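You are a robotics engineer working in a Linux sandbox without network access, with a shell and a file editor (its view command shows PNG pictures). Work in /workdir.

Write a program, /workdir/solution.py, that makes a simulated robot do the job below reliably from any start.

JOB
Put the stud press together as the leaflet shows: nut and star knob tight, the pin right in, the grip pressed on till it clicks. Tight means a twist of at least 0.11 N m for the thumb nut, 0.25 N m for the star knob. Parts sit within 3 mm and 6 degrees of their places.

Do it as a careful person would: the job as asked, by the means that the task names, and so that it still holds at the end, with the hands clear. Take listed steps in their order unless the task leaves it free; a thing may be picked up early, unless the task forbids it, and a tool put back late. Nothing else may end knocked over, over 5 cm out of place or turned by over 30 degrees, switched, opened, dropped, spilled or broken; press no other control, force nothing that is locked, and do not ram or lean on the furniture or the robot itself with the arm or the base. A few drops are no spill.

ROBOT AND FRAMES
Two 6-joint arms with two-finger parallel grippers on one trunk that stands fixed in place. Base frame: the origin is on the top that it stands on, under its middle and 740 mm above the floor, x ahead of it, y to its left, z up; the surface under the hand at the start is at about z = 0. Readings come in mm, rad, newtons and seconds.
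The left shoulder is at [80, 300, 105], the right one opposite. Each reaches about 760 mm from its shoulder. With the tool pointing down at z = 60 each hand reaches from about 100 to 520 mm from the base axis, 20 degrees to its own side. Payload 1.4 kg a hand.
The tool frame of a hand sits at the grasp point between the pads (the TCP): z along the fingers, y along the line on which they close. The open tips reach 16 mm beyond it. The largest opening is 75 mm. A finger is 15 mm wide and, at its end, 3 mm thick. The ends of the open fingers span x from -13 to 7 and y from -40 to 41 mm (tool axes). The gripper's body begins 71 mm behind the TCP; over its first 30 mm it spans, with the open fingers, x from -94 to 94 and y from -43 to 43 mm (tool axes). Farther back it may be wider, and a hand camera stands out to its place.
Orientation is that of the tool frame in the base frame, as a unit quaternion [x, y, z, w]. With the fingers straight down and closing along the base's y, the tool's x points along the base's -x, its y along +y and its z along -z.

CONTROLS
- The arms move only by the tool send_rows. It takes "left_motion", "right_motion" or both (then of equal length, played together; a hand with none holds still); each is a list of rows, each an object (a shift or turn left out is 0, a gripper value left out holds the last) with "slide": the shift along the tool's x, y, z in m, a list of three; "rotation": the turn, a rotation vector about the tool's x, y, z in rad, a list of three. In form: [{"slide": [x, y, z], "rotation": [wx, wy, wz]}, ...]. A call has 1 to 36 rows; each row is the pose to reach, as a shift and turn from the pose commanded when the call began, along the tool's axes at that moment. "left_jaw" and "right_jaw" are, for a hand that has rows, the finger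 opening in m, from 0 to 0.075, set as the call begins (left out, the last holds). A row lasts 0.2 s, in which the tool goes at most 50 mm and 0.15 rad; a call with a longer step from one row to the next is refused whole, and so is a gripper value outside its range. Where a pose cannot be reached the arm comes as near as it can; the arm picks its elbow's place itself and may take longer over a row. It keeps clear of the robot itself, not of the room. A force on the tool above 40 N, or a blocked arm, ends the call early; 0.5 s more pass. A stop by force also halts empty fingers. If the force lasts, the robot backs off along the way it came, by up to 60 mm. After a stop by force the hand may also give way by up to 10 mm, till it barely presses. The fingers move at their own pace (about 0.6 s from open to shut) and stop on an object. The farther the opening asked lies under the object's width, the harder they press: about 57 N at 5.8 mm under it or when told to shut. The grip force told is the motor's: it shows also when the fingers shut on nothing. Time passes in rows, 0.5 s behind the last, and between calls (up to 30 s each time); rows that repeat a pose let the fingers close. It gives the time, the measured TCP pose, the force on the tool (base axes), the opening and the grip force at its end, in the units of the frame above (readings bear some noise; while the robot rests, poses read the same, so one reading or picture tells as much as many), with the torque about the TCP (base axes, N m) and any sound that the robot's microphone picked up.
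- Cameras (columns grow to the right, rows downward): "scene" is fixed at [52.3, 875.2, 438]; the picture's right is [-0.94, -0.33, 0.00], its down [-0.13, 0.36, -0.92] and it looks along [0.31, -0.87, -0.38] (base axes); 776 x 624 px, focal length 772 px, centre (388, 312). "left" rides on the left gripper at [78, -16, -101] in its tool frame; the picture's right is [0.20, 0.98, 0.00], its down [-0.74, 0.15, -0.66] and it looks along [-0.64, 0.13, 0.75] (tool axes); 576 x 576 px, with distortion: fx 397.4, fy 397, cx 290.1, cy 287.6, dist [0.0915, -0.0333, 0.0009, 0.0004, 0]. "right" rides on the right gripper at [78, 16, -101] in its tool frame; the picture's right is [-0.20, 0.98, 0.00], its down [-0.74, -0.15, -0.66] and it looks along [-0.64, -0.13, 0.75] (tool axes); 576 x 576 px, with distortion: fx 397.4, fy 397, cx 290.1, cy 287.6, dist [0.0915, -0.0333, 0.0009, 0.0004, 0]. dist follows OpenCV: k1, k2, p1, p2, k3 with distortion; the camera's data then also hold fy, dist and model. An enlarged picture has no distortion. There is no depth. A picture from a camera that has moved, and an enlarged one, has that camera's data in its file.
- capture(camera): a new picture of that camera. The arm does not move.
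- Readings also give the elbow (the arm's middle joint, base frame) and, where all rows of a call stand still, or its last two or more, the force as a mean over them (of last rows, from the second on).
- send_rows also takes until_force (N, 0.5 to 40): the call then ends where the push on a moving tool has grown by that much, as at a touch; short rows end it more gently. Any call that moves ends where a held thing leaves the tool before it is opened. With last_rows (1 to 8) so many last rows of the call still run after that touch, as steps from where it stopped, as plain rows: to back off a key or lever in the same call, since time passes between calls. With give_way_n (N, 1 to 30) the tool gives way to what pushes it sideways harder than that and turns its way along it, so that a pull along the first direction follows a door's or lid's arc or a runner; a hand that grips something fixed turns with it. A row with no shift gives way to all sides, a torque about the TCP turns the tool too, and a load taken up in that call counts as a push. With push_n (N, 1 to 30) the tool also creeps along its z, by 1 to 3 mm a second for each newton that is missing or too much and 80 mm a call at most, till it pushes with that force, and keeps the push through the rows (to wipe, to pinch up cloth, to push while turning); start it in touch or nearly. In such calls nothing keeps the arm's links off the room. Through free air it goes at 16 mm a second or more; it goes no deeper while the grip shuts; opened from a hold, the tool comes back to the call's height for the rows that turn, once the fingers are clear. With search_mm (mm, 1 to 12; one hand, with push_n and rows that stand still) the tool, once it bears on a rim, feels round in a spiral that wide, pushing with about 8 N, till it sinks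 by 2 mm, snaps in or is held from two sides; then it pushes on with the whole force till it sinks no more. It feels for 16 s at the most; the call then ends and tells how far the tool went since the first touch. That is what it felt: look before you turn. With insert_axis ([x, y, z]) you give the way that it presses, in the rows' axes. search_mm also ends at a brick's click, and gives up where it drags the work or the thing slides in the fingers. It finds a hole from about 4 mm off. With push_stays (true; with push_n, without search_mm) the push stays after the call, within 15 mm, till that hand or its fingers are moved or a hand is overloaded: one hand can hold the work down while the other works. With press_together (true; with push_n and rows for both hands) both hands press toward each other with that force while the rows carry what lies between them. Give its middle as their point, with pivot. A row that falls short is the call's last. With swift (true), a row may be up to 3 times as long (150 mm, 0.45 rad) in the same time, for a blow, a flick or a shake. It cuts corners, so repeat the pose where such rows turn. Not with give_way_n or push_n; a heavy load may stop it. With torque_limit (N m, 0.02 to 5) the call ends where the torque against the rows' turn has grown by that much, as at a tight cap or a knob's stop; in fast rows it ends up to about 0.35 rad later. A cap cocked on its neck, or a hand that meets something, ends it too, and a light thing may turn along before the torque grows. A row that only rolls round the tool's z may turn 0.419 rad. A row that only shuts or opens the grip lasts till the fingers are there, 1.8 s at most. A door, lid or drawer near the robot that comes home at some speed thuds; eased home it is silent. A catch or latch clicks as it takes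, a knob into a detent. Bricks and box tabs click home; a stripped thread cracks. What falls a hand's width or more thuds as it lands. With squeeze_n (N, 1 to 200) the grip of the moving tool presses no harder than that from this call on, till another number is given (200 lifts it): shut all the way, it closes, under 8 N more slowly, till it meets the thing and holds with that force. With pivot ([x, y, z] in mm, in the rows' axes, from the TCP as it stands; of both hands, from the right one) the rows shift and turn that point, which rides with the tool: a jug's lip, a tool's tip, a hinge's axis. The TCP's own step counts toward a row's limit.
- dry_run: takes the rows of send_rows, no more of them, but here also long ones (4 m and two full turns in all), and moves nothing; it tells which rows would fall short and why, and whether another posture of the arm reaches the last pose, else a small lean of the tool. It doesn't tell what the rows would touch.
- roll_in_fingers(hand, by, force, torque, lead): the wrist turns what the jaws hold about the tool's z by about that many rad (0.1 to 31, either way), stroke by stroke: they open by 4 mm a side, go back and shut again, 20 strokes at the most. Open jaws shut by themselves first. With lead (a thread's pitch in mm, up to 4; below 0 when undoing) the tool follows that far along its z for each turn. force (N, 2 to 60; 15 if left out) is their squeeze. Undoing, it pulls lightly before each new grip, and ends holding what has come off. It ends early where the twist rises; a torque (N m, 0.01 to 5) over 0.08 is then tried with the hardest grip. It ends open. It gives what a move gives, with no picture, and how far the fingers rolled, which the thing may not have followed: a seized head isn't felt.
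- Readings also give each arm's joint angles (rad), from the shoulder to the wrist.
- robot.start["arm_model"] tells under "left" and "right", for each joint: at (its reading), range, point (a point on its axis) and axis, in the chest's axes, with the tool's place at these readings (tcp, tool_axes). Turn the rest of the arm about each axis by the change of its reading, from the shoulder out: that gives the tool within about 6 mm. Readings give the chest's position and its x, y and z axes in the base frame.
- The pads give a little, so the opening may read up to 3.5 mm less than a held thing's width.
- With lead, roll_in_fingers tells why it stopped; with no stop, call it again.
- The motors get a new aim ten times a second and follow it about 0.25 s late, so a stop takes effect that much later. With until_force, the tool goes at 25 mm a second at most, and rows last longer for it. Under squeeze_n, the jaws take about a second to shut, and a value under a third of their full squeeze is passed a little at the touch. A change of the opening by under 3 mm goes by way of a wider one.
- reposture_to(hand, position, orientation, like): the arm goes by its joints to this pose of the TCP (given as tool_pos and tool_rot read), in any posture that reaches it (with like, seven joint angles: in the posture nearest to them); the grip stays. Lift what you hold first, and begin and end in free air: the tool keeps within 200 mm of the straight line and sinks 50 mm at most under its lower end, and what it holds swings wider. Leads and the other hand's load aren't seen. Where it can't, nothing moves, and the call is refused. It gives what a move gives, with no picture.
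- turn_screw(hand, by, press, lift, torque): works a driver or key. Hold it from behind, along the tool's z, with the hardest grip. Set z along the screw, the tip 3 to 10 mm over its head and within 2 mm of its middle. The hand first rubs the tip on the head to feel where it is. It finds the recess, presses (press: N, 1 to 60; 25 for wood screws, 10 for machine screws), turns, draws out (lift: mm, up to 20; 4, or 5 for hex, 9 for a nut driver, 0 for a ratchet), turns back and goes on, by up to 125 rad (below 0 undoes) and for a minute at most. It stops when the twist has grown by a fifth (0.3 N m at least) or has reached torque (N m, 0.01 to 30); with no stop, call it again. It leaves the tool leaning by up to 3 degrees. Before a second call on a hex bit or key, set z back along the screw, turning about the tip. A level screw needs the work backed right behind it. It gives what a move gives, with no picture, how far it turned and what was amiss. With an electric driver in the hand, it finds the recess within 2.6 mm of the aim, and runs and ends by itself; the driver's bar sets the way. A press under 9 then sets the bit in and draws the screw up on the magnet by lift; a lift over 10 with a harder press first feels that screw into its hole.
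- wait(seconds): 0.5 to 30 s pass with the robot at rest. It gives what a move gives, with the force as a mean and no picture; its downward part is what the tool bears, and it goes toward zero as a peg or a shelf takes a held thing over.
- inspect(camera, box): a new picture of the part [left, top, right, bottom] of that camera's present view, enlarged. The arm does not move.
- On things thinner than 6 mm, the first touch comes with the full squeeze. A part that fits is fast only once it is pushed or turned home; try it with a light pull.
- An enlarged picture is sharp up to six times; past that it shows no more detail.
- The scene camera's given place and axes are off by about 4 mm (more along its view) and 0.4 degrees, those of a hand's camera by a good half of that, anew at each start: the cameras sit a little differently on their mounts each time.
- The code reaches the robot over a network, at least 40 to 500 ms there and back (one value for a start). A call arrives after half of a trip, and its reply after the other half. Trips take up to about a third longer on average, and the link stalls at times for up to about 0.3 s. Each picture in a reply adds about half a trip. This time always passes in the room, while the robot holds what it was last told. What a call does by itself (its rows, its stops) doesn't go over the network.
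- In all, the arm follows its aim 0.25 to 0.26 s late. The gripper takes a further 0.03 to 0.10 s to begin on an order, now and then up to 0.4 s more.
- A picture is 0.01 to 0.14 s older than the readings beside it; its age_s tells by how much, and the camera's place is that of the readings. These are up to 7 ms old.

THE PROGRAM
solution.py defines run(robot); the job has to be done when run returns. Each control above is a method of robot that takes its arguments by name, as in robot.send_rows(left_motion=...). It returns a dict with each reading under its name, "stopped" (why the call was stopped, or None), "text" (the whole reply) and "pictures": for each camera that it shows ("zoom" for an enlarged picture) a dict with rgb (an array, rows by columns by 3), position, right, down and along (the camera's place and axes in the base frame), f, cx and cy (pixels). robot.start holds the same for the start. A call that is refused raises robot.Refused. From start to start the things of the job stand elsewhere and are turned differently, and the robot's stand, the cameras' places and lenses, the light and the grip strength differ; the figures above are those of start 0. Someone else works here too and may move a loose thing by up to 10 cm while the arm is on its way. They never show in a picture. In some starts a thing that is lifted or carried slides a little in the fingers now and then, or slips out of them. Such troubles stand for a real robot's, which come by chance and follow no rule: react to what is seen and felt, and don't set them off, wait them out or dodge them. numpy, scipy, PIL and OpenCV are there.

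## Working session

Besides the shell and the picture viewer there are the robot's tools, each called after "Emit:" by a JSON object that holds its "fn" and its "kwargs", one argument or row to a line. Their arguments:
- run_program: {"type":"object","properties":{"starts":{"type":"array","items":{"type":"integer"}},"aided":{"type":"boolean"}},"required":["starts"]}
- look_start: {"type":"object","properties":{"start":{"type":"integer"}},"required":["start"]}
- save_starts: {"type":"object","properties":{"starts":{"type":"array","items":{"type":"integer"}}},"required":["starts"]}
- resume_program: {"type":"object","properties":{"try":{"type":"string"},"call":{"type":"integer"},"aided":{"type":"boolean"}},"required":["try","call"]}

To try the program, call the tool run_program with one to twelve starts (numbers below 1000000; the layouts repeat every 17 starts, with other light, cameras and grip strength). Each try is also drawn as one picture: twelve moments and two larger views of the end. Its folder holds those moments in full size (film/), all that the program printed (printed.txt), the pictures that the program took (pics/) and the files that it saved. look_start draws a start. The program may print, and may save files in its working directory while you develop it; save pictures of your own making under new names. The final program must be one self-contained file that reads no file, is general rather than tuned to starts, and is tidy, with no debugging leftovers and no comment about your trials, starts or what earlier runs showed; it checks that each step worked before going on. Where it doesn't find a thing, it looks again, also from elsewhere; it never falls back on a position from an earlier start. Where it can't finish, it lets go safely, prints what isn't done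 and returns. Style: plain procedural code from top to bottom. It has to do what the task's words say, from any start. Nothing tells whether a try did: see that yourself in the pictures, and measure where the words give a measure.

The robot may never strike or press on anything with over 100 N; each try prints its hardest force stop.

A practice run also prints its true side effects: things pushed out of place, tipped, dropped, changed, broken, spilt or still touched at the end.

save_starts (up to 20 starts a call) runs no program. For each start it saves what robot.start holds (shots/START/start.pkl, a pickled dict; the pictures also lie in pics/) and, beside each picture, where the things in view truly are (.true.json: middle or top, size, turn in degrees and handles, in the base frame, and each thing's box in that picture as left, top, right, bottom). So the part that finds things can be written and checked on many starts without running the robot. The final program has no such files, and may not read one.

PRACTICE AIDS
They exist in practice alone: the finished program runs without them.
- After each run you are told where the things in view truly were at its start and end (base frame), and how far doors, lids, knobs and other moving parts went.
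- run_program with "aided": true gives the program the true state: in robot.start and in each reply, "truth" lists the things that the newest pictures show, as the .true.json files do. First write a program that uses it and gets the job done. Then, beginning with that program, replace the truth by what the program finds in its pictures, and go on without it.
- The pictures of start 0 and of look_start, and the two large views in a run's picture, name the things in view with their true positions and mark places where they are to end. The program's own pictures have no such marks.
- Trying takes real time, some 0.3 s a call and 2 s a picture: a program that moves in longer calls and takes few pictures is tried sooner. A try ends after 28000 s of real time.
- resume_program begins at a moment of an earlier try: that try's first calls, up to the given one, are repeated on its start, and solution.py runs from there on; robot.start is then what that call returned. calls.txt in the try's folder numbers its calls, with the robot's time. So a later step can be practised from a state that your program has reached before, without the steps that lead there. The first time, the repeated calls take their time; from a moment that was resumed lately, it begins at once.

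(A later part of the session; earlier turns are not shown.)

```bash
cd /workdir && cat src/03* src/04*
```

```text
# ---------------------------------------------------------------- moving

RUN_UP = np.array([0.6, 1.0, 1.0, 0.8, 0.7, 0.7]) * DEG


def told_pose(arm, joints):
    """The tool pose that the robot reads, and is to be told, at these joint readings."""
    return arm.foot @ chain(joints)[0]


def send(cell, arm, aims, jaw=None, **options):
    """Rows through these told poses, in as many calls as it takes. Tells whether a torque limit ended them.

    Any other stop is trouble, and so is a lost part.
    """
    if jaw is not None:
        options[arm.name + "_jaw"] = float(np.clip(jaw, 0, 75)) / 1000
    for first in range(0, len(aims), 36):
        steps = inverse(arm.aim) @ np.array(aims[first:first + 36])
        rows = [{"slide": (step[:3, 3] / 1000).tolist(), "rotation": rotvec(step).tolist()} for step in steps]
        reply = take_readings(cell, cell.robot.send_rows(**{arm.name + "_motion": rows}, **options))
        arm.aim = np.array(aims[first + len(rows) - 1])
        heard = reply["text"].partition("heard:")[2].partition("\n")[0]
        cell.clicked = "snap" in heard or "click" in heard or cell.clicked and "pop" not in heard
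        if reply["stopped"] or "out of reach" in reply["text"]:
            log('STOP', arm.name, reply["stopped"], arm.force, reply["text"][-200:] if not reply["stopped"] else '')  #DEV
            arm.aim, arm.meant = told_tool(reply, arm.name), arm.joints
        record(arm)  #DEV
        for each in cell.arms.values():
            if each.holds and each.gap < 0.1 * each.width:
                lost, each.holds, each.stays = each.holds, None, False
                lost.pose, lost.fitted = None, False
                raise Trouble(f"the {lost.name} slipped out of the fingers")
        if reply["stopped"] and "torque_limit" in options and norm(arm.force) < 20:
            return "left the tool" not in reply["stopped"]
        if reply["stopped"] or "leant on" in reply["text"]:
            arm.trim = np.zeros(6)
            raise Trouble(f"the {arm.name} arm met something: {reply['stopped']}")
    return False


def line(start, goal, pace):
    """Poses along the straight way, so many mm a row at the most."""
    step = difference(goal, start)
    count = int(max(norm(step[:3]) / pace, norm(step[3:]) / min(0.12, pace / 60))) + 1
    return nudged(start, np.outer(np.arange(1, count + 1) / count, step))


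def trace(cell, arm, joints, push=np.zeros(3), **options):
    """Goes through these joint readings, a row each, bearing the load and pushing with it or with the fingertips."""
    lead = arm.trim + yielding(joints, arm.grasp[:3, 3] if arm.holds else 12 * Z, push)
    if arm.holds:
        lead += yielding(joints, apply(arm.grasp, arm.holds.shape.middle), arm.holds.weight * Z)
    aims, arm.meant = told_pose(arm, np.clip(joints + lead, JOINT_LOW, JOINT_HIGH)), joints[-1]
    arm.joints = [arm.joints, *joints[abs(joints[:, 0] - joints[-1, 0]) > 0.45 * DEG]][-1]
    return send(cell, arm, [*line(arm.aim, aims[0], 6.0), *aims[1:], aims[-1], aims[-1]], **options)


def recentre(arm):
    """In free air an empty hand's command lies where the tool is read to be; mends the bookkeeping where it has drifted."""
    off = difference(told_pose(arm, arm.motors), arm.aim)
    share = np.repeat([1 if norm(off[:3]) > 4 else 0.2, 1 if norm(off[3:]) > 1.5 * DEG else 0.15], 3)
    arm.aim = nudged(arm.aim, off * share)


def swing(cell, arm, goal, **options):
    """Takes all joints to these readings together, starting and ending gently."""
    joints, arm.trim = np.linspace(arm.joints, goal, 400), np.zeros(6)
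    way = told_pose(arm, joints)
    strides, pace = inverse(way[:-1]) @ way[1:], 25.0 if arm.holds else 38.0
    effort = np.r_[0, np.cumsum(np.maximum(norm(strides[:, :3, 3]) / pace, norm(rotvec(strides)) / 0.12))]
    count = int(effort[-1]) + 3
    speed = np.minimum(1, np.minimum(np.arange(1, count + 1), np.arange(count, 0, -1)) / 3)
    marks = np.searchsorted(effort, np.cumsum(speed)[:-1] / speed.sum() * effort[-1])
    trace(cell, arm, joints[[*marks, -1, -1]], **options)
    if not arm.holds and norm(arm.force) < 6:
        recentre(arm)


def slide(cell, arm, goal, pace=6.0, **options):
    """Goes straight to a true tool pose."""
    trace(cell, arm, joints_for(arm, line(true_chain(arm, arm.meant)[0], goal, pace)), **options)


def run_up(arm, goal, way):
    """Rows of joint offsets that come in along the way with every joint in motion, so that friction and play repeat."""
    here = joints_for(arm, goal)
    rate = joints_for(arm, shifted(goal, way)) - here
    extra = np.sign(rate) * np.maximum(RUN_UP - abs(10 * rate), 0)
    dip = max(((goal - true_chain(arm, here + extra)[0]) @ arm.grasp)[:3, 3] @ way, 0)
    far = rate * (10 + dip)
    return np.array([far, far, far + extra, far + extra, *np.outer([10, 7.5, 5, 2.5, 0], rate)])


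def settle(cell, arm, goal, within, tries=4):
    """Goes to a true tool pose in free air, and takes out what the soft joints leave at the TCP or a held part's tip."""
    tip = arm.grasp if arm.holds else np.eye(4)
    for _ in range(tries):
        slide(cell, arm, goal)
        miss = difference(goal @ tip, arm.tool @ tip)
        log('    settle', miss[:3], miss[3:] / DEG)  #DEV
        if norm(miss[:3]) < within and norm(miss[3:]) < (0.5 + within) * DEG:
            break
        correct(arm, goal, 0.8)


def correct(arm, goal, share):
    """Lets the command lead by a share of what the tool misses a pose by. Friction alone never calls for much."""
    arm.trim = arm.trim + share * (joints_for(arm, goal) - arm.joints)
    if np.any(abs(arm.trim) > [0.04, 0.05, 0.05, 0.12, 0.12, 0.12]):
        arm.trim = np.zeros(6)
        raise Trouble(f"something is in the {arm.name} hand's way")


def jaws(cell, arm, opening, squeeze=200.0):
    """Sets the fingers and waits till they are there."""
    send(cell, arm, [arm.aim] * (6 if opening == 0 else 3), opening, squeeze_n=float(squeeze))


def let_go(cell, arm, gap):
    """Takes the strain off the hand and opens the fingers."""
    arm.holds, arm.stays, arm.trim = None, False, np.zeros(6)
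    trace(cell, arm, arm.motors[None])
    jaws(cell, arm, gap)
# ---------------------------------------------------------------- pictures

def project(view, points):
    """Pixel positions (column, row) of points."""
    local = (points - view.pose[:3, 3]) @ view.pose[:3, :3]
    depth = np.maximum(local[..., 2], 1.0)
    x, y = local[..., 0] / depth, local[..., 1] / depth
    if view.dist is not None:
        k1, k2, p1, p2 = view.dist[:4]
        r2 = np.minimum(x * x + y * y, 1.5)
        gain = 1 + r2 * (k1 + k2 * r2)
        x, y = (x * gain + 2 * p1 * x * y + p2 * (r2 + 2 * x * x),
                y * gain + 2 * p2 * x * y + p1 * (r2 + 2 * y * y))
    return np.stack([x, y], axis=-1) * view.focal + view.centre


def sight_lines(view, pixels):
    """Directions, in the camera's axes, in which pixels look."""
    flat = (np.asarray(pixels, float).reshape(-1, 2) - view.centre) / view.focal
    if view.dist is not None:
        flat = cv2.undistortPoints(flat[:, None], np.eye(3), view.dist)[:, 0]
    return np.c_[flat, np.ones(len(flat))]


def meet_level(camera, lines, height=0.0):
    """Where sight lines meet a level plane."""
    ways = (camera[..., :3, :3] @ lines[..., None])[..., 0]
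    return camera[..., :3, 3] + ways * ((height - camera[..., 2, 3]) / ways[..., 2])[..., None]


def sample(image, pixels, outside=0.0):
    """The image's values at pixel positions, given in rows and columns of positions."""
    return cv2.remap(image, pixels.astype(np.float32), None, cv2.INTER_LINEAR,
                     borderMode=cv2.BORDER_CONSTANT, borderValue=(outside,) * 3)


def new_view(picture, camera):
    dist = picture.get("dist")
    return Record(camera=camera, rgb=np.ascontiguousarray(picture["rgb"], np.uint8), pose=told_camera(picture),
                  focal=np.array([picture["f"], picture.get("fy", picture["f"])]),
                  centre=np.array([picture["cx"], picture["cy"]]) - 0.5,
                  dist=None if dist is None else np.array(dist, float), joints=None, gap=None,
                  screens=[], shades=None, colours=None)


def hand_view(arm, picture):
    """A hand camera's picture with the camera's true pose. The camera's told place also tells the readings' bias."""
    view = new_view(picture, arm.name)
    bias = 0.75 * (unchain(inverse(arm.foot) @ view.pose @ inverse(arm.mount)) - arm.motors)
    note_joints(arm, arm.joints + bias - arm.bias)
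    arm.bias, view.joints, view.gap, view.pose = bias, arm.joints, arm.gap, camera_pose(arm, arm.joints)
    return view


def tints(rgb, blur):
    """Log red over green, log blue over green and log brightness of each pixel."""
    logs = np.log(cv2.GaussianBlur(rgb.astype(np.float32), (0, 0), blur) + 4)
    return np.dstack([logs[..., 0] - logs[..., 1], logs[..., 2] - logs[..., 1], logs.mean(axis=2)])


def bench_tint(views):
    """The bench's tint in one camera: the commonest greenish one in its pictures."""
    found = np.concatenate([tints(view.rgb[::3, ::3], 1.0).reshape(-1, 3) for view in views])
    found = found[(found[:, 2] > 3.9) & (found[:, 0] < -0.03) & (found[:, 0] + found[:, 1] < -0.3), :2]
    tint = np.median(found, axis=0)
    for reach in (0.15, 0.08, 0.05):
        tint = found[norm(found - tint) < reach].mean(axis=0)
    return tint


# ---------------------------------------------------------------- calibration against the bench's pattern

MAP_CORNER, MAP_SIZE = np.array([-60.0, -560.0]), np.array([760, 1120])


def bench_map(cell, view, scale):
    """The bench's pattern in a view as if seen from straight above, and where it is valid."""
    x, y = np.meshgrid(*[MAP_CORNER[i] + np.arange(0, MAP_SIZE[i], 4) + 2 - scale / 2 for i in (0, 1)])
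    ground = np.dstack([x, y, np.zeros_like(x)])
    size = tuple(int(n) for n in MAP_SIZE // scale)
    pixels = cv2.resize(project(view, ground).astype(np.float32), size)
    steep = cv2.resize((norm(ground - view.pose[:3, 3]) < 2 * view.pose[2, 3]).astype(np.uint8), size)
    tint = tints(view.rgb, 1.5)
    bench = ((norm(tint[..., :2] - cell.bench[view.camera]) < 0.09) & (tint[..., 2] > 3.7)).astype(np.uint8)
    bench = cv2.erode(cv2.morphologyEx(bench, cv2.MORPH_CLOSE, np.ones((3, 3))), np.ones((11, 11)))
    valid = cv2.erode(sample(bench, pixels) * steep, np.ones((3, 3))).astype(np.float32)
    flat = sample(tints(view.rgb, 0.5 * scale)[..., 2], pixels) * valid
    fine, coarse = [cv2.GaussianBlur(flat, (0, 0), blur) / (cv2.GaussianBlur(valid, (0, 0), blur) + 1e-6)
                    for blur in (0.7, 3.5)]
    return np.clip(fine - coarse, -0.05, 0.05) * valid, valid


def find_patch(patch, area):
    """How far from the area's middle the patch lies in it, or None."""
    scores = cv2.matchTemplate(area, patch, cv2.TM_CCOEFF_NORMED)
    _, best, _, (i, j) = cv2.minMaxLoc(scores)
    if best < 0.42 or min(i, j) < 1 or max(i, j) > len(scores) - 2:
        return None
    before, after = np.array([scores[j, i - 1], scores[j - 1, i]]), np.array([scores[j, i + 1], scores[j + 1, i]])
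    return np.array([i, j]) - len(scores) // 2 + 0.5 * (before - after) / np.minimum(before + after - 2 * best, -1e-6)


def shared_spots(cell, views, scale, reach):
    """Spots of the bench that several views show: for each sighting its spot, its view and its sight line."""
    half, step = 14, 24 // scale
    maps, cover = [], []
    for view in views:
        pattern, valid = bench_map(cell, view, scale)
        maps.append(pattern)
        cover.append(cv2.blur(valid, (2 * half, 2 * half))[::step, ::step].copy())
    cover, rim = np.array(cover), half + reach
    eyes = np.array([view.pose[:3, 3] for view in views])
    sightings = []
    for spot, (j, i) in enumerate(np.argwhere((cover > 0.8).sum(axis=0) > 1)):
        x, y = i * step, j * step
        if min(x, y, maps[0].shape[1] - x, maps[0].shape[0] - y) < rim:
            continue
        place = np.r_[MAP_CORNER + scale * np.array([x, y]), 0]
        first, *rest = sorted(np.flatnonzero(cover[:, j, i] > 0.8), key=lambda k: norm(eyes[k] - place))
        patch = maps[first][y - half:y + half, x - half:x + half]
        shifts = [(k, find_patch(patch, maps[k][y - rim:y + rim, x - rim:x + rim])) for k in rest]
        found = [(spot, k, *(place + scale * np.r_[shift, 0])) for k, shift in shifts if shift is not None]
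        if found:
            sightings += [(spot, first, *place)] + found
    sightings = np.array(sightings).reshape(-1, 5)
    owners, lines = sightings[:, 1].astype(int), np.zeros((len(sightings), 3))
    for k in np.unique(owners):
        lines[owners == k] = sight_lines(views[k], project(views[k], sightings[owners == k, 2:]))
    return np.unique(sightings[:, 0], return_inverse=True)[1], owners, lines


def view_poses(cell, views, errors):
    poses = np.zeros((len(views), 4, 4))
    for hand, own in zip(HANDS, errors.reshape(2, -1)):
        mine = [k for k, view in enumerate(views) if view.camera == hand]
        poses[mine] = camera_pose(cell.arms[hand], np.array([views[k].joints for k in mine]), own)
    return poses


def pull_on_views(poses, places, sightings, slack):
    """The normal equations for nudging the views, the spots' places solved out, and each sighting's miss in pixels."""
    spots, owners, lines = sightings
    ways, axes = places[spots] - poses[owners, :3, 3], np.swapaxes(poses[owners, :3, :3], 1, 2)
    local = (axes @ ways[..., None])[..., 0]
    flat = local[:, :2] / local[:, 2:]
    miss = 400 * (flat - lines[:, :2])
    gain = 1 / (1 + (norm(miss) / slack) ** 2) / (0.2 + slack)
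    slope = (axes[:, :2] - flat[..., None] * axes[:, 2:]) * (400 * gain / local[:, 2])[:, None, None]
    terms = np.concatenate([-slope, np.cross(slope, ways[:, None]), (gain[:, None] * miss)[..., None], slope[..., :2]], axis=2)
    products = np.swapaxes(terms, 1, 2) @ terms
    by_view, by_spot = np.zeros((len(poses), 9, 9)), np.zeros((len(places), 9, 9))
    np.add.at(by_view, owners, products)
    np.add.at(by_spot, spots, products)
    whiten = np.linalg.cholesky(np.linalg.inv(by_spot[:, 7:, 7:] + 1e-9 * np.eye(2)))
    coupling = np.zeros((len(poses), 6, len(places), 2))
    coupling[owners, :, spots] = products[:, :6, 7:] @ whiten[spots]
    coupling = coupling.reshape(6 * len(poses), -1)
    return (block_diag(*by_view[:, :6, :6]) - coupling @ coupling.T,
            coupling @ (by_spot[:, 6:7, 7:] @ whiten).ravel() - by_view[:, :6, 6].ravel(), norm(miss))


def fit_errors(cell, views, sightings, slacks):
    """Fits both arms' errors so that all sightings of a spot meet. Gives the share of them that then do."""
    spots, owners, lines = sightings
    usual, spread = np.tile(ERROR_USUAL, 2), np.tile(ERROR_SPREAD, 2)
    state = (np.concatenate([cell.arms[hand].errors for hand in HANDS]) - usual) / spread
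    noise, noise_spread = np.zeros((len(views), 6)), np.repeat([0.25, 0.06 * DEG], 3)
    weights = np.full(len(spots), 1e-6)
    weights[np.unique(spots, return_index=True)[1]] = 1
    for slack in slacks:
        exact = view_poses(cell, views, usual + spread * state)
        poses = nudged(exact, noise * noise_spread)
        met = meet_level(poses[owners], lines)
        places = np.stack([np.bincount(spots, weights * met[:, i]) / np.bincount(spots, weights) for i in range(3)], axis=1)
        stiffness, pull, misses = pull_on_views(poses, places, sightings, slack)
        weights = 1 / (1 + (misses / slack) ** 2) ** 2
        slopes = [difference(view_poses(cell, views, usual + spread * (state + 1e-3 * step)), exact).ravel() * 1e3
                  for step in np.eye(len(state))]
        slopes = np.r_[slopes, np.diag(np.tile(noise_spread, len(views)))]
        step = np.linalg.solve(slopes @ stiffness @ slopes.T + np.eye(len(slopes)), slopes @ pull - np.r_[state, noise.ravel()])
        state, noise = state + step[:len(state)], noise + step[len(state):].reshape(-1, 6)
    for hand, own in zip(HANDS, (usual + spread * state).reshape(2, -1)):
        cell.arms[hand].errors = own
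    for view, camera in zip(views, nudged(view_poses(cell, views, usual + spread * state), noise * noise_spread)):
        view.pose = camera
    log('calib', len(spots), np.median(misses), np.mean(misses < 1), noise.std(), abs(state).max(), abs(state).argmax())  #DEV
    return np.mean(misses < 1)


def calibrate(cell, views):
    """Finds the arms' errors, coarsely first. Tells whether the views then agree."""
    for hand in HANDS:
        cell.bench[hand] = bench_tint([view for view in views if view.camera == hand])
    for scale, reach, slacks in ((2, 28, (40, 25, 15, 10, 6, 4, 3, 2)), (2, 10, (6, 3, 2, 1)), (1, 4, (1.5, 0.7, 0.4))):
        sightings = shared_spots(cell, views, scale, reach)
        if len(sightings[0]) < 100:
            return False
        meeting = fit_errors(cell, views, sightings, slacks)
    return meeting > 0.7 and len(sightings[0]) > 20 * len(views)
```

```bash
cd /workdir && cat src/05* src/06* src/07*
```

```text
# ---------------------------------------------------------------- shapes, made of convex solids

def arc(centre, radius, first=0.0, last=360.0, count=36):
    angles = np.linspace(first, last, count + 1) * DEG
    return np.asarray(centre, float) + radius * np.c_[np.cos(angles), np.sin(angles)]


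def prism(outline, low, high, axis=2):
    """Corners of an outline drawn out along an axis."""
    return np.concatenate([np.insert(np.asarray(outline, float), axis, level, axis=1) for level in (low, high)])


def box(xs, ys, zs):
    return np.array([(x, y, z) for x in xs for y in ys for z in zs], float)


def lathe(profile, centre=(0, 0), axis=2):
    """Corners of a turned solid, from (radius, level) pairs."""
    return np.concatenate([np.insert(arc(centre, radius)[:-1], axis, level, axis=1) for radius, level in profile])


def rim(outline, level, facing, axis=2):
    """A closed line on a face, such as a hole's rim, with the way that the face looks."""
    return np.insert(np.asarray(outline, float), axis, level, axis=1), facing * np.eye(3)[axis]


def new_solid(corners):
    hull = ConvexHull(corners)
    middle = (corners.min(axis=0) + corners.max(axis=0)) / 2
    return Record(hull=hull, corners=corners[hull.vertices], planes=np.unique(hull.equations.round(4), axis=0),
                  middle=middle, radius=norm(corners - middle).max())


def distance_to(solids, points, reach=np.inf):
    """About how far points lie outside the solids (below zero: inside); beyond the reach it is not worked out."""
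    result = np.full(points.shape[:-1], reach)
    for solid in solids:
        near = norm(points - solid.middle) < solid.radius + reach
        if near.any():
            depth = (points[near] @ solid.planes[:, :3].T + solid.planes[:, 3]).max(axis=-1)
            result[near] = np.minimum(result[near], depth)
    return result


def skin(solids, spacing):
    """Points spread evenly over the solids' outer faces."""
    faces = np.concatenate([solid.hull.points[solid.hull.simplices] for solid in solids])
    areas = norm(np.cross(faces[:, 1] - faces[:, 0], faces[:, 2] - faces[:, 0])) / 2
    faces = np.repeat(faces, np.ceil(5 * areas / spacing ** 2).astype(int), axis=0)
    points = np.sum(faces * RANDOM.dirichlet([0.7] * 3, len(faces))[..., None], axis=1)
    points = points[np.unique(np.floor(points / spacing) @ [1, 1e3, 1e6], return_index=True)[1]]
    return points[distance_to(solids, points, 1.0) > -0.1]


def covering_balls(solids, slack):
    """Rows of centre and radius of balls that cover the solids and stand out by no more than slack(centres)."""
    outside = skin(solids, 2.0)
    outside = outside[RANDOM.random(len(outside)) < 6 / slack(outside) ** 2]
    centres = outside[RANDOM.integers(len(outside), size=4000)]
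    centres = centres + RANDOM.normal(size=centres.shape) * (slack(centres) * RANDOM.uniform(0.3, 3, len(centres)))[:, None]
    depth = -distance_to(solids, centres)
    balls = np.c_[centres, depth + slack(centres)][depth > 0]
    covers, chosen = cdist(balls[:, :3], outside) < balls[:, 3:], []
    while covers.any():
        chosen.append(covers.sum(axis=1).argmax())
        covers = covers[:, ~covers[chosen[-1]]]
    return balls[chosen]


def edge_points(a, b, one, two, spacing):
    """Rows of: a point on an edge, the edge's direction, its two faces' normals, the length that it stands for."""
    lengths = norm(b - a)
    counts = np.ceil(lengths / spacing).astype(int)
    edge = np.repeat(np.arange(len(a)), counts)
    share = (np.arange(len(edge)) - np.repeat(np.cumsum(counts) - counts, counts) + 0.5) / counts[edge]
    return np.c_[a[edge] + (b - a)[edge] * share[:, None], unit(b - a)[edge], one[edge], two[edge],
                 lengths[edge] / counts[edge]]


def new_shape(pieces, rims=(), spacing=1.5, slack=lambda centres: np.full(len(centres), 3.0), wire=None):
    """A shape with the points on its edges that a picture may show, points in, on and round it, and covering balls."""
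    solids = [new_solid(np.asarray(piece, float)) for piece in pieces]
    edges = []
    for solid in solids:
        hull, normals = solid.hull, solid.hull.equations[:, :3]
        face, corner = np.nonzero(hull.neighbors > np.arange(len(normals))[:, None])
        bent = np.sum(normals[face] * normals[hull.neighbors[face, corner]], axis=1) < 0.9999
        face, corner = face[bent], corner[bent]
        ends = [hull.points[hull.simplices[face, (corner + k) % 3]] for k in (1, 2)]
        rows = edge_points(*ends, normals[face], normals[hull.neighbors[face, corner]], spacing)
        out = unit(rows[:, 6:9] + rows[:, 9:12])
        around = [rows[:, :3] + 0.25 * (out * np.cos(a) + np.cross(rows[:, 3:6], out) * np.sin(a))
                  for a in (np.arange(24) + 0.5) * 15 * DEG]
        filled, own = [(distance_to(group, np.array(around), 1.0) < 0.005).sum(axis=0) for group in (solids, [solid])]
        edges.append(rows[(filled == own) | ((abs(filled - 12) > 1) & (filled < 22))])
    for points, normal in rims:
        normals = np.tile(normal, (len(points), 1))
        edges.append(edge_points(points, np.roll(points, -1, axis=0), normals, normals, spacing))
    edges = np.concatenate(edges)
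    bend = np.sum(edges[:, 6:9] * edges[:, 9:12], axis=1)
    corners = np.concatenate([solid.corners for solid in solids])
    low, high = corners.min(axis=0), corners.max(axis=0)
    cloud = RANDOM.uniform(low - 7, high + 7, (12000, 3))
    depth = distance_to(solids, cloud)
    return Record(solids=solids, edges=edges, sharp=(bend < 0.8) | (bend > 0.99995), corners=corners,
                  bounds=box(*zip(low, high)), middle=cloud[depth < 0].mean(axis=0), radius=norm(high - low) / 2,
                  core=cloud[depth < -0.5][:250], halo=cloud[(depth > 2) & (depth < 7)][:350],
                  skin=skin(solids, spacing + 0.5), balls=covering_balls(solids, slack), wire=wire)


def hidden(solids, eye, points):
    """Which points lie behind one of the solids, seen from the eye."""
    result = np.zeros(len(points), bool)
    lengths = norm(eye - points)
    ways = (eye - points) / lengths[:, None]
    for solid in solids:
        near = np.flatnonzero(~result & (norm(np.cross(solid.middle - points, ways)) < solid.radius))
        height = points[near] @ solid.planes[:, :3].T + solid.planes[:, 3] + 0.12
        climb = ways[near] @ solid.planes[:, :3].T
        crossing = -height / np.where(abs(climb) < 1e-9, 1e-9, climb)
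        enters = np.where(climb <= -1e-9, crossing, 0).max(axis=1, initial=0)
        leaves = np.where(climb > -1e-9, crossing, np.inf).min(axis=1, initial=np.inf)
        result[near] = enters < np.minimum(leaves, lengths[near])
    return result
# ---------------------------------------------------------------- the hands, the press and its parts
# The press's frame: on the bench under the column, x toward the die, z up.

BED, SHOULDER, HEAD_HEIGHT, COLLAR = 24.0, 105.0, 40.0, 118.3
STUD_X, PIVOT_X, BORE_X, PIVOT_Z = 43.2, 52.2, 88.0, 83.2


def hand_shapes():
    """A finger with its pad in the plane y = 0, the gripper's body, and the camera on its stalk in its own frame."""
    tip = box((-3, 6), (0, 2.5), [16])
    knuckle = box((-26, 6.5), (0, 5.5), [-8])
    root = np.r_[box((-62, 7.5), (0, 19), [-41]), box((-62, 7.5), (0, 27), (-58, -64))]
    finger = [np.r_[tip, knuckle], np.r_[knuckle, root], box((-94, -62), (0, 27), (-64, -46))]
    body = [box((-94, 8), (-43, 43), (-84, -60)), lathe([(29, -84), (29, -197)], (-44, 0)),
            box((-94, -70), (-15, 15), (-110, -84))]
    camera = [box((-11, 11), (-11, 11), (-24, -2)), np.r_[box((-4, 4), [0], (-17, -9)), box((-4, 4), [85], (52, 64))]]

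    def slack(centres):
        return np.minimum(1.2 + 0.085 * (16 - centres[:, 2]), 8.0)

    return {"finger": new_shape(finger, slack=slack),
            "thumb": new_shape([piece * [1, -1, 1] for piece in finger], slack=slack),
            "palm": new_shape(body, spacing=4.0, slack=slack),
            "camera": new_shape(camera, spacing=4.0, slack=lambda centres: np.full(len(centres), 7.0))}


def star_lobes():
    lobe = np.r_[[(0, 0), (10.35, -7.52)], arc((15.4, 0), 4.5, -68, 68, 8), [(10.35, 7.52)]]
    return [apply(turn(Z, 72 * DEG * k), prism(lobe, 13.2, 24.5)) for k in range(5)]


def coil():
    """The spring's wire: points along its middle line, and its radius."""
    heights = np.interp(np.linspace(0, 6, 217), [0, 1, 5, 6], [1.1, 3.3, 22.7, 24.9])
    points = np.c_[arc((0, 0), 8.2, 0, 6 * 360, 216), heights]
    return Record(edges=edge_points(points[:-1], points[1:], points, points, 2.0), radius=1.07)


def press_shapes():
    bed = np.r_[arc((-28, 28), 12, 87, 180, 8), arc((-28, -28), 12, 180, 273, 8),
                arc((94, -3.1), 30.2, -87, 0, 9), arc((94, 3.1), 30.2, 0, 87, 9)]
    beam = np.r_[arc((-15.6, 12), 6, 90, 180, 5), arc((-15.6, -12), 6, 180, 270, 5), arc((BORE_X, 0), 18, -90, 90, 16)]
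    cheek = np.r_[[(PIVOT_X - 15.7, 39.2), (PIVOT_X + 15.7, 39.2)], arc((PIVOT_X, PIVOT_Z), 12.6, 0, 180, 16)]
    bar = np.r_[arc((0, 0), 10.8, 90, 270, 16), [(112.3, -6.8), (112.3, 7.0)]]
    square = 10.8 * np.array([(1, 1), (1, -1), (-1, -1), (-1, 1)])
    return {
        "base": new_shape(
            [prism(bed, 0, 23.3), box((-16.3, 16.3), (-15.7, 15.7), (23.3, 103.8)),
             box((-9.8, 9.8), (-9.8, 9.8), (103.8, 143.2)), lathe([(3.9, 143.2), (3.9, 153.8), (2.9, 154.8)]),
             lathe([(2.9, 23.3), (2.9, 36.2), (2.1, 37)], (STUD_X, 0)),
             box((-60, -40), (-11.8, 11.8), (0, 6.2)), box((122, 143.8), (-11.8, 11.8), (0, 6.2)),
             box((28, 57), (13.7, 15.7), (23.3, 25.9)), box((28, 57), (-15.7, -13.7), (23.3, 25.9))],
            [rim(arc((BORE_X, 0), 5.5), 23.4, 1)], 2.5),
        "die": new_shape([lathe([(4.3, 0), (5, 0.8), (5, 10)]), lathe([(10, 10), (10, 20.9), (8.8, 22)])],
                         [rim(arc((0, 0), 6.5), 22, 1)]),
        "guide": new_shape([box((-17.8, 18.2), (-12.9, 12.9), (0, 3.8)), box((18.2, 21.9), (-25.9, 25.9), (0, 20))],
                           [rim(arc((0, 0), 3.7), 3.8, 1), rim(arc((0, 0), 3.7), 0, -1)]),
        "nut": new_shape([lathe([(5.9, 0), (5.9, 14)]), lathe([(10.2, 14), (10.2, 24)])],
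                         [rim(arc((0, 0), 3), 24, 1), rim(arc((0, 0), 3), 0, -1)]),
        "head": new_shape(
            [prism(beam, 0.4, 39.2), prism(cheek, 4.8, 12.3, 1), prism(cheek, -12.3, -4.8, 1)],
            [rim(outline, level, facing) for level, facing in ((0.3, -1), (39.7, 1))
             for outline in (arc((BORE_X, 0), 6.6), square)]
            + [rim(arc((PIVOT_X, PIVOT_Z), 4.4), 12.3 * side, side, 1) for side in (1, -1)], 2.0),
        "knob": new_shape([lathe([(12.9, 0), (12.9, 8)]), lathe([(9, 8), (9, 13.2)])] + star_lobes()),
        "spring": new_shape([lathe([(9.2, 0.4), (9.2, 25.6)])],
                            [rim(arc((0, 0), 7.3), 25.6, 1), rim(arc((0, 0), 7.3), 0.4, -1)], wire=coil()),
        "ram": new_shape([lathe([(5, 0), (5.95, 1), (5.95, 100)]), lathe([(11.4, 100), (11.4, 107), (10.5, 108)])]),
        "lever": new_shape(
            [prism(bar, -3.8, 3.8, 1), prism([(21.5, -9), (32, -15.6), (39.8, -15.6), (51.6, -8.7)], -3.8, 3.8, 1),
             lathe([(8.9, 112.3), (8.9, COLLAR)], axis=0), lathe([(5.95, COLLAR), (5.95, 158), (4.5, 160)], axis=0)],
            [rim(arc((0, 0), 4.4), 3.8 * side, side, 1) for side in (1, -1)], 2.0),
        "pin": new_shape([lathe([(2.1, 0), (3.95, 3.2), (3.95, 30)]), lathe([(7.5, 30), (7.5, 42), (6.5, 43)])]),
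        "grip": new_shape([lathe([(10.7, 0), (10.7, 75), (8.5, 79), (5, 80)])], [rim(arc((0, 0), 6.2), 0, -1)]),
        "block": new_shape([box((-68, 68), (-25, 25), (0, 35.8))], spacing=3.0),
        "rest": new_shape([box((-24, 24), (-8.5, 3), (0, 4))]
                          + [box((24 * side, 40 * side), ys, zs) for side in (1, -1)
                             for ys, zs in (((-45, 46), (0, 11.7)), ((15.5, 18.5), (11.7, 16.5)), ((44, 47), (11.7, 16.5)))],
                          spacing=2.5),
    }


UNSEEN, BENCH, GREY, RED, WOOD, BRASS, BLUE = range(7)
ROUND = 24

# Each thing's colour, how many turns about its z leave it the same, and how high its holder may lift it.
THINGS = {"base": (RED, 1, 0), "head": (RED, 1, 0), "block": (WOOD, 2, 0), "rest": (WOOD, 1, 0),
          "lever": (GREY, 1, 9), "grip": (GREY, ROUND, 11.5), "ram": (GREY, ROUND, 4), "knob": (GREY, 5, 0),
          "guide": (GREY, 1, 0), "spring": (BLUE, ROUND, 0), "nut": (BRASS, ROUND, 0), "die": (BRASS, ROUND, 26),
          "pin": (BRASS, ROUND, 6)}

WEIGHTS = {"head": 4.7, "lever": 1.7, "ram": 1.0, "guide": 0.6, "spring": 0.05}

# Where a part may be pinched: the point between the pads, the line on which they close, its width there, a cost.
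PINCHES = {
    "die": [((0, 0, 17), X, 20, 0), ((0, 0, 4.5), X, 10, 3)],
    "guide": [((20, 0, 13), X, 4, 0), ((20, 0, 12), Y, 52, 0.6)],
    "nut": [((0, 0, 20), X, 20.4, 0), ((0, 0, 5.5), X, 12, 3)],
    "head": [((50, 0, 72), Y, 24.6, 0), ((47, 0, 24), Y, 36, 0.5), ((20, 0, 20), Z, 40, 2)],
    "knob": [((1.4, 0, 19), X, 37, 0), ((0, 0, 4), X, 26, 3)],
    "spring": [((0, 0, 16), X, 18.4, 0)],
    "ram": [((0, 0, 104), X, 22.8, 0), ((0, 0, 60), X, 12, 0)],
    "lever": [((x, 0, 0), Y, 8, abs(x - 68) / 35) for x in (25, 65, 85, 105)]
             + [((x, 0, 0), Z, 21.6 - x / 14.5, abs(x - 70) / 40) for x in (64, 76, 100)],
    "pin": [((0, 0, 37.5), X, 15, 0), ((0, 0, 40), X, 15, 0.6), ((0, 0, 14), X, 8, 1)],
    "grip": [((0, 0, z), X, 21.4, abs(z - 44) / 40) for z in (18, 40, 48, 62)],
}

# Where on the pad, in the tool's frame, a pinch may lie; near the tip it holds less steadily.
PAD_SPOTS = [((0, 0, 10.5), 0.7), ((-3, 0, 4.5), 0.2), ((-7, 0, -2), 0.0)]


def upright(down):
    """The turn that brings a direction to point straight down."""
    axis = np.cross(down, -Z)
    return pose(axes=rot(unit(axis if norm(axis) > 1e-6 else X) * angle_between(down, -Z)))


def resting_poses(shape, symmetry):
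    """The ways in which a shape can lie on a level surface, its middle over the origin."""
    planes, found = new_solid(shape.corners).planes, []
    for *down, offset in planes[np.argsort(planes[:, 2])]:
        down = np.array(down)
        height = -offset - down @ shape.middle
        steady = np.max(planes[:, :3] @ (shape.middle + height * down) + planes[:, 3]) < 0.002
        alike = apply(turn(Z, np.arange(symmetry) * 2 * np.pi / symmetry), down)
        if steady and all(angle_between(alike, -place[2, :3]).min() > 12 * DEG for place in found):
            found.append(pose(Z * height) @ upright(down) @ pose(-shape.middle))
    return found


def possible_grasps(shapes, name):
    """All the ways to hold a part: its poses in the tool's frame, with the width between the pads and a cost."""
    found = []
    for point, closing, width, cost in PINCHES.get(name, []):
        for spot, extra in PAD_SPOTS:
            for side in (1,) if THINGS[name][1] == ROUND else (1, -1):
                for angle in np.arange(0, 360, 15) * DEG:
                    grasp = pose(spot) @ turn(Y, angle) @ turn(X, np.pi / 2) @ upright(side * closing) @ pose(-np.array(point))
                    points = apply(grasp, shapes[name].skin[::3])
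                    if (distance_to(shapes["palm"].solids, points, 6.0).min() > 5 and distance_to(
                            shapes["finger"].solids, np.c_[points[:, 0], abs(points[:, 1]) - width / 2 - 1, points[:, 2]], 1.0).min() > 0):
                        found.append((grasp, width, cost + extra))
    return Record(**{key: np.array([row[k] for row in found]) for k, key in enumerate(("poses", "widths", "costs"))})


def new_thing(shapes, name):
    shape, (colour, symmetry, lift) = shapes[name], THINGS[name]
    rests = resting_poses(shape, symmetry)
    return Record(name=name, shape=shape, colour=colour, lift=lift, weight=WEIGHTS.get(name, 0.3),
                  turns=turn(Z, np.arange(symmetry) * 2 * np.pi / symmetry), grasps=possible_grasps(shapes, name),
                  rests=rests[:1] if name in ("base", "block", "rest") else rests, pairs=None,
                  pose=None, spin=np.eye(4), match=0.7, checked=False, handled=False, fitted=False, failures=0)
# ---------------------------------------------------------------- fitting shapes to pictures

def shading(view):
    """The picture in a form in which steps of brightness and of colour count alike."""
    if getattr(view, "shades", None) is None:
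        logs = np.log(cv2.GaussianBlur(view.rgb.astype(np.float32), (0, 0), 0.9) + 14)
        view.shades = logs + 0.8 * (logs - logs.mean(axis=2, keepdims=True))
    return view.shades


def unblocked(view, points, screens, border=3):
    """Which points lie in the picture and behind none of the screens, given as (shape, pose)."""
    eye, pixels = view.pose[:3, 3], project(view, points)
    free = ((points - eye) @ view.pose[:3, 2] > 20) & (pixels > border).all(axis=1)
    free &= (pixels < np.array(view.rgb.shape[1::-1]) - 1 - border).all(axis=1)
    ways = unit(points - eye)
    for shape, place in screens:
        near = free & (norm(np.cross(apply(place, shape.bounds.mean(axis=0)) - eye, ways)) < shape.radius)
        if near.any():
            back = inverse(place)
            free[near] = ~hidden(shape.solids, apply(back, eye), apply(back, points[near]))
    return free


def wire_edges(wire, eye):
    """Rows of edge points on both sides of a coiled wire, but for those that the wire itself hides."""
    side = wire.radius * unit(np.cross(wire.edges[:, 3:6], eye - wire.edges[:, :3]))
    rows = np.r_[wire.edges, wire.edges] + np.pad(np.r_[side, -side], ((0, 0), (0, 10)))
    ways, middles = rows[:, :3] - eye, wire.edges[:, :3] - eye
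    crossed = cdist(unit(ways), unit(middles)) * norm(middles) < 1.05 * wire.radius
    return rows[~(crossed & (norm(middles) < norm(ways)[:, None] - 1.5)).any(axis=1)]


def seen_edges(view, shape, place, screens):
    """The rows of the shape's edge points that the view shows, and which of them are on its outline."""
    eye = apply(inverse(place), view.pose[:3, 3])
    if shape.wire and view.focal[0] > 3 * norm(eye):
        edges = wire_edges(shape.wire, eye)
        edges = edges[unblocked(view, apply(place, edges[:, :3]), screens)]
        return edges, np.ones(len(edges), bool)
    toward = eye - shape.edges[:, :3]
    one, two = [np.sum(toward * shape.edges[:, k:k + 3], axis=1) > 0 for k in (6, 9)]
    rows = np.flatnonzero((one != two) | (one & shape.sharp))
    rows = rows[unblocked(view, apply(place, shape.edges[rows, :3]), [(shape, place), *screens])]
    return shape.edges[rows], (one != two)[rows]


def edge_scan(view, shape, place, screens, reach):
    """How strongly the picture changes across each of the shape's edges, up to so many mm to either side."""
    edges, outline = seen_edges(view, shape, place, screens)
    if len(edges) < 8:
        return None
    points = apply(place, edges[:, :3])
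    pixels = project(view, points)
    along = project(view, points + 0.1 * edges[:, 3:6] @ place[:3, :3].T) - pixels
    scale = view.focal[0] / np.median(norm(points - view.pose[:3, 3]))
    weight = edges[:, 12] * norm(along) / (0.1 * scale) * np.where(outline, 1.0, 0.6)
    along = unit(along)
    across = along[:, ::-1] * [-1, 1]
    stride = max(1.0, reach * scale / 25)
    offsets = stride * np.arange(-int(reach * scale / stride) - 4, int(reach * scale / stride) + 5)
    shades = shading(view) if stride < 1.5 else cv2.GaussianBlur(shading(view), (0, 0), 0.6 * stride)
    spots = pixels[:, None] + across[:, None] * offsets[:, None]
    limit = np.array(view.rgb.shape[1::-1]) - 1
    strips = np.array([sample(shades, np.clip(spots + side * stride * along[:, None], 0, limit))
                       for side in (-3, -1.5, 0, 1.5, 3)])
    mean = strips.mean(axis=0)
    change = norm(mean[:, 2:] - mean[:, :-2]) - 0.35 * norm(strips[3] - strips[1])[:, 1:-1]
    change = np.maximum(change, 0)
    before, middle, after = change[:, :-2], change[:, 1:-1], change[:, 2:]
    peak = (middle >= before) & (middle > after)
    offsets = offsets[2:-2] + stride * np.where(peak, 0.5 * (before - after) / np.minimum(before + after - 2 * middle, -1e-6), 0)
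    floor = 0.035 + 2 * np.percentile(change, 35)
    strength = peak * middle ** 3 / (middle ** 3 + floor ** 3) * (0.6 + 0.4 * np.minimum(middle / 0.4, 1))
    return Record(view=view, points=edges[:, :3], pixels=pixels, across=across, offsets=offsets / scale,
                  strength=strength, weight=weight, scale=scale, outline=outline)


def edge_travel(scan, places):
    """How many mm each scanned point has gone across its edge when the shape takes these poses."""
    return np.sum((project(scan.view, apply(places, scan.points)) - scan.pixels) * scan.across, axis=-1) / scan.scale


def fit_shape(shape, place, sights, spread, reaches=(4.0, 1.5, 0.8), prior=None):
    """Moves a shape till its edges lie on those in the pictures.

    sights are (view, screens); spread's columns are the steps (see nudged) by which the pose may well be off from
    the prior one.
    """
    prior = place if prior is None else prior
    state = np.linalg.lstsq(spread, difference(place, prior), rcond=None)[0]
    for reach in reaches:
        scans = [scan for view, screens in sights if (scan := edge_scan(view, shape, place, screens, reach))]
        for width in reach * np.array([0.7, 0.6, 0.5, 0.4, 0.32, 0.25]):
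            trials = nudged(prior, (state + np.r_[[0 * state], 1e-3 * np.eye(len(state))]) @ spread.T)
            stiffness, pull = np.eye(len(state)), -state
            for scan in scans:
                travel = edge_travel(scan, trials)
                slopes, misses = (travel[1:] - travel[0]) * 1e3, scan.offsets - travel[0][:, None]
                blur = max(width, 0.9 / scan.scale)
                odds = scan.strength * np.exp(-0.5 * (misses / blur) ** 2)
                total = odds.sum(axis=1)
                weight = scan.weight * total / (total + 0.15) / (blur ** 2 + 0.05)
                stiffness = stiffness + (slopes * weight) @ slopes.T
                pull = pull + (slopes * weight) @ ((odds * misses).sum(axis=1) / (total + 1e-9))
            state = state + np.linalg.solve(stiffness, pull)
        place = nudged(prior, spread @ state)
    return place


def edge_match(shape, place, sights):
    """The share of the shape's visible edges that the pictures bear out, and their length in mm."""
    borne, length = 0.0, 1e-6
    for view, screens in sights:
        if scan := edge_scan(view, shape, place, screens, 1.5):
            near = scan.strength * np.exp(-0.5 * (scan.offsets / max(0.45, 1.0 / scan.scale)) ** 2)
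            borne, length = borne + near.max(axis=1) @ scan.weight, length + scan.weight.sum()
    return borne / length, length


def loose(shift, twist, lift=None, tilt=None):
    """A spread: mm in the level, degrees about the vertical, mm up and degrees of tilt."""
    lift, tilt = shift if lift is None else lift, twist if tilt is None else tilt
    return np.diag([shift, shift, lift, tilt * DEG, tilt * DEG, twist * DEG])


def refit(thing, sights, spread):
    """Fits a thing near its pose; from other starts too, if it matches worse than it used to. Gives match and pose."""
    best = (0.0, thing.pose)
    for attempt in range(22):
        start = nudged(thing.pose, spread @ RANDOM.normal(size=spread.shape[1]) * max(attempt - 1, 0) ** 0.5 * 0.6)
        place = fit_shape(thing.shape, start, sights, spread, (4.0, 2.0, 1.0, 0.6) if attempt % 2 else (1.5, 1.0, 0.6), thing.pose)
        match = edge_match(thing.shape, place, sights)[0]
        if match > best[0] + 0.01:
            best = (match, place)
        if attempt and best[0] > (0.87 if attempt < 9 else 0.72) * thing.match:
            break
    return best


def spun(thing, place):
    """The poses to try for a thing whose turn about its own axis shows but is not known."""
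    angles = np.arange(8) * 45 if thing.shape.wire else np.arange(4) * 18 if thing.name == "knob" else np.zeros(1)
    return list(place @ turn(Z, angles * DEG))
```

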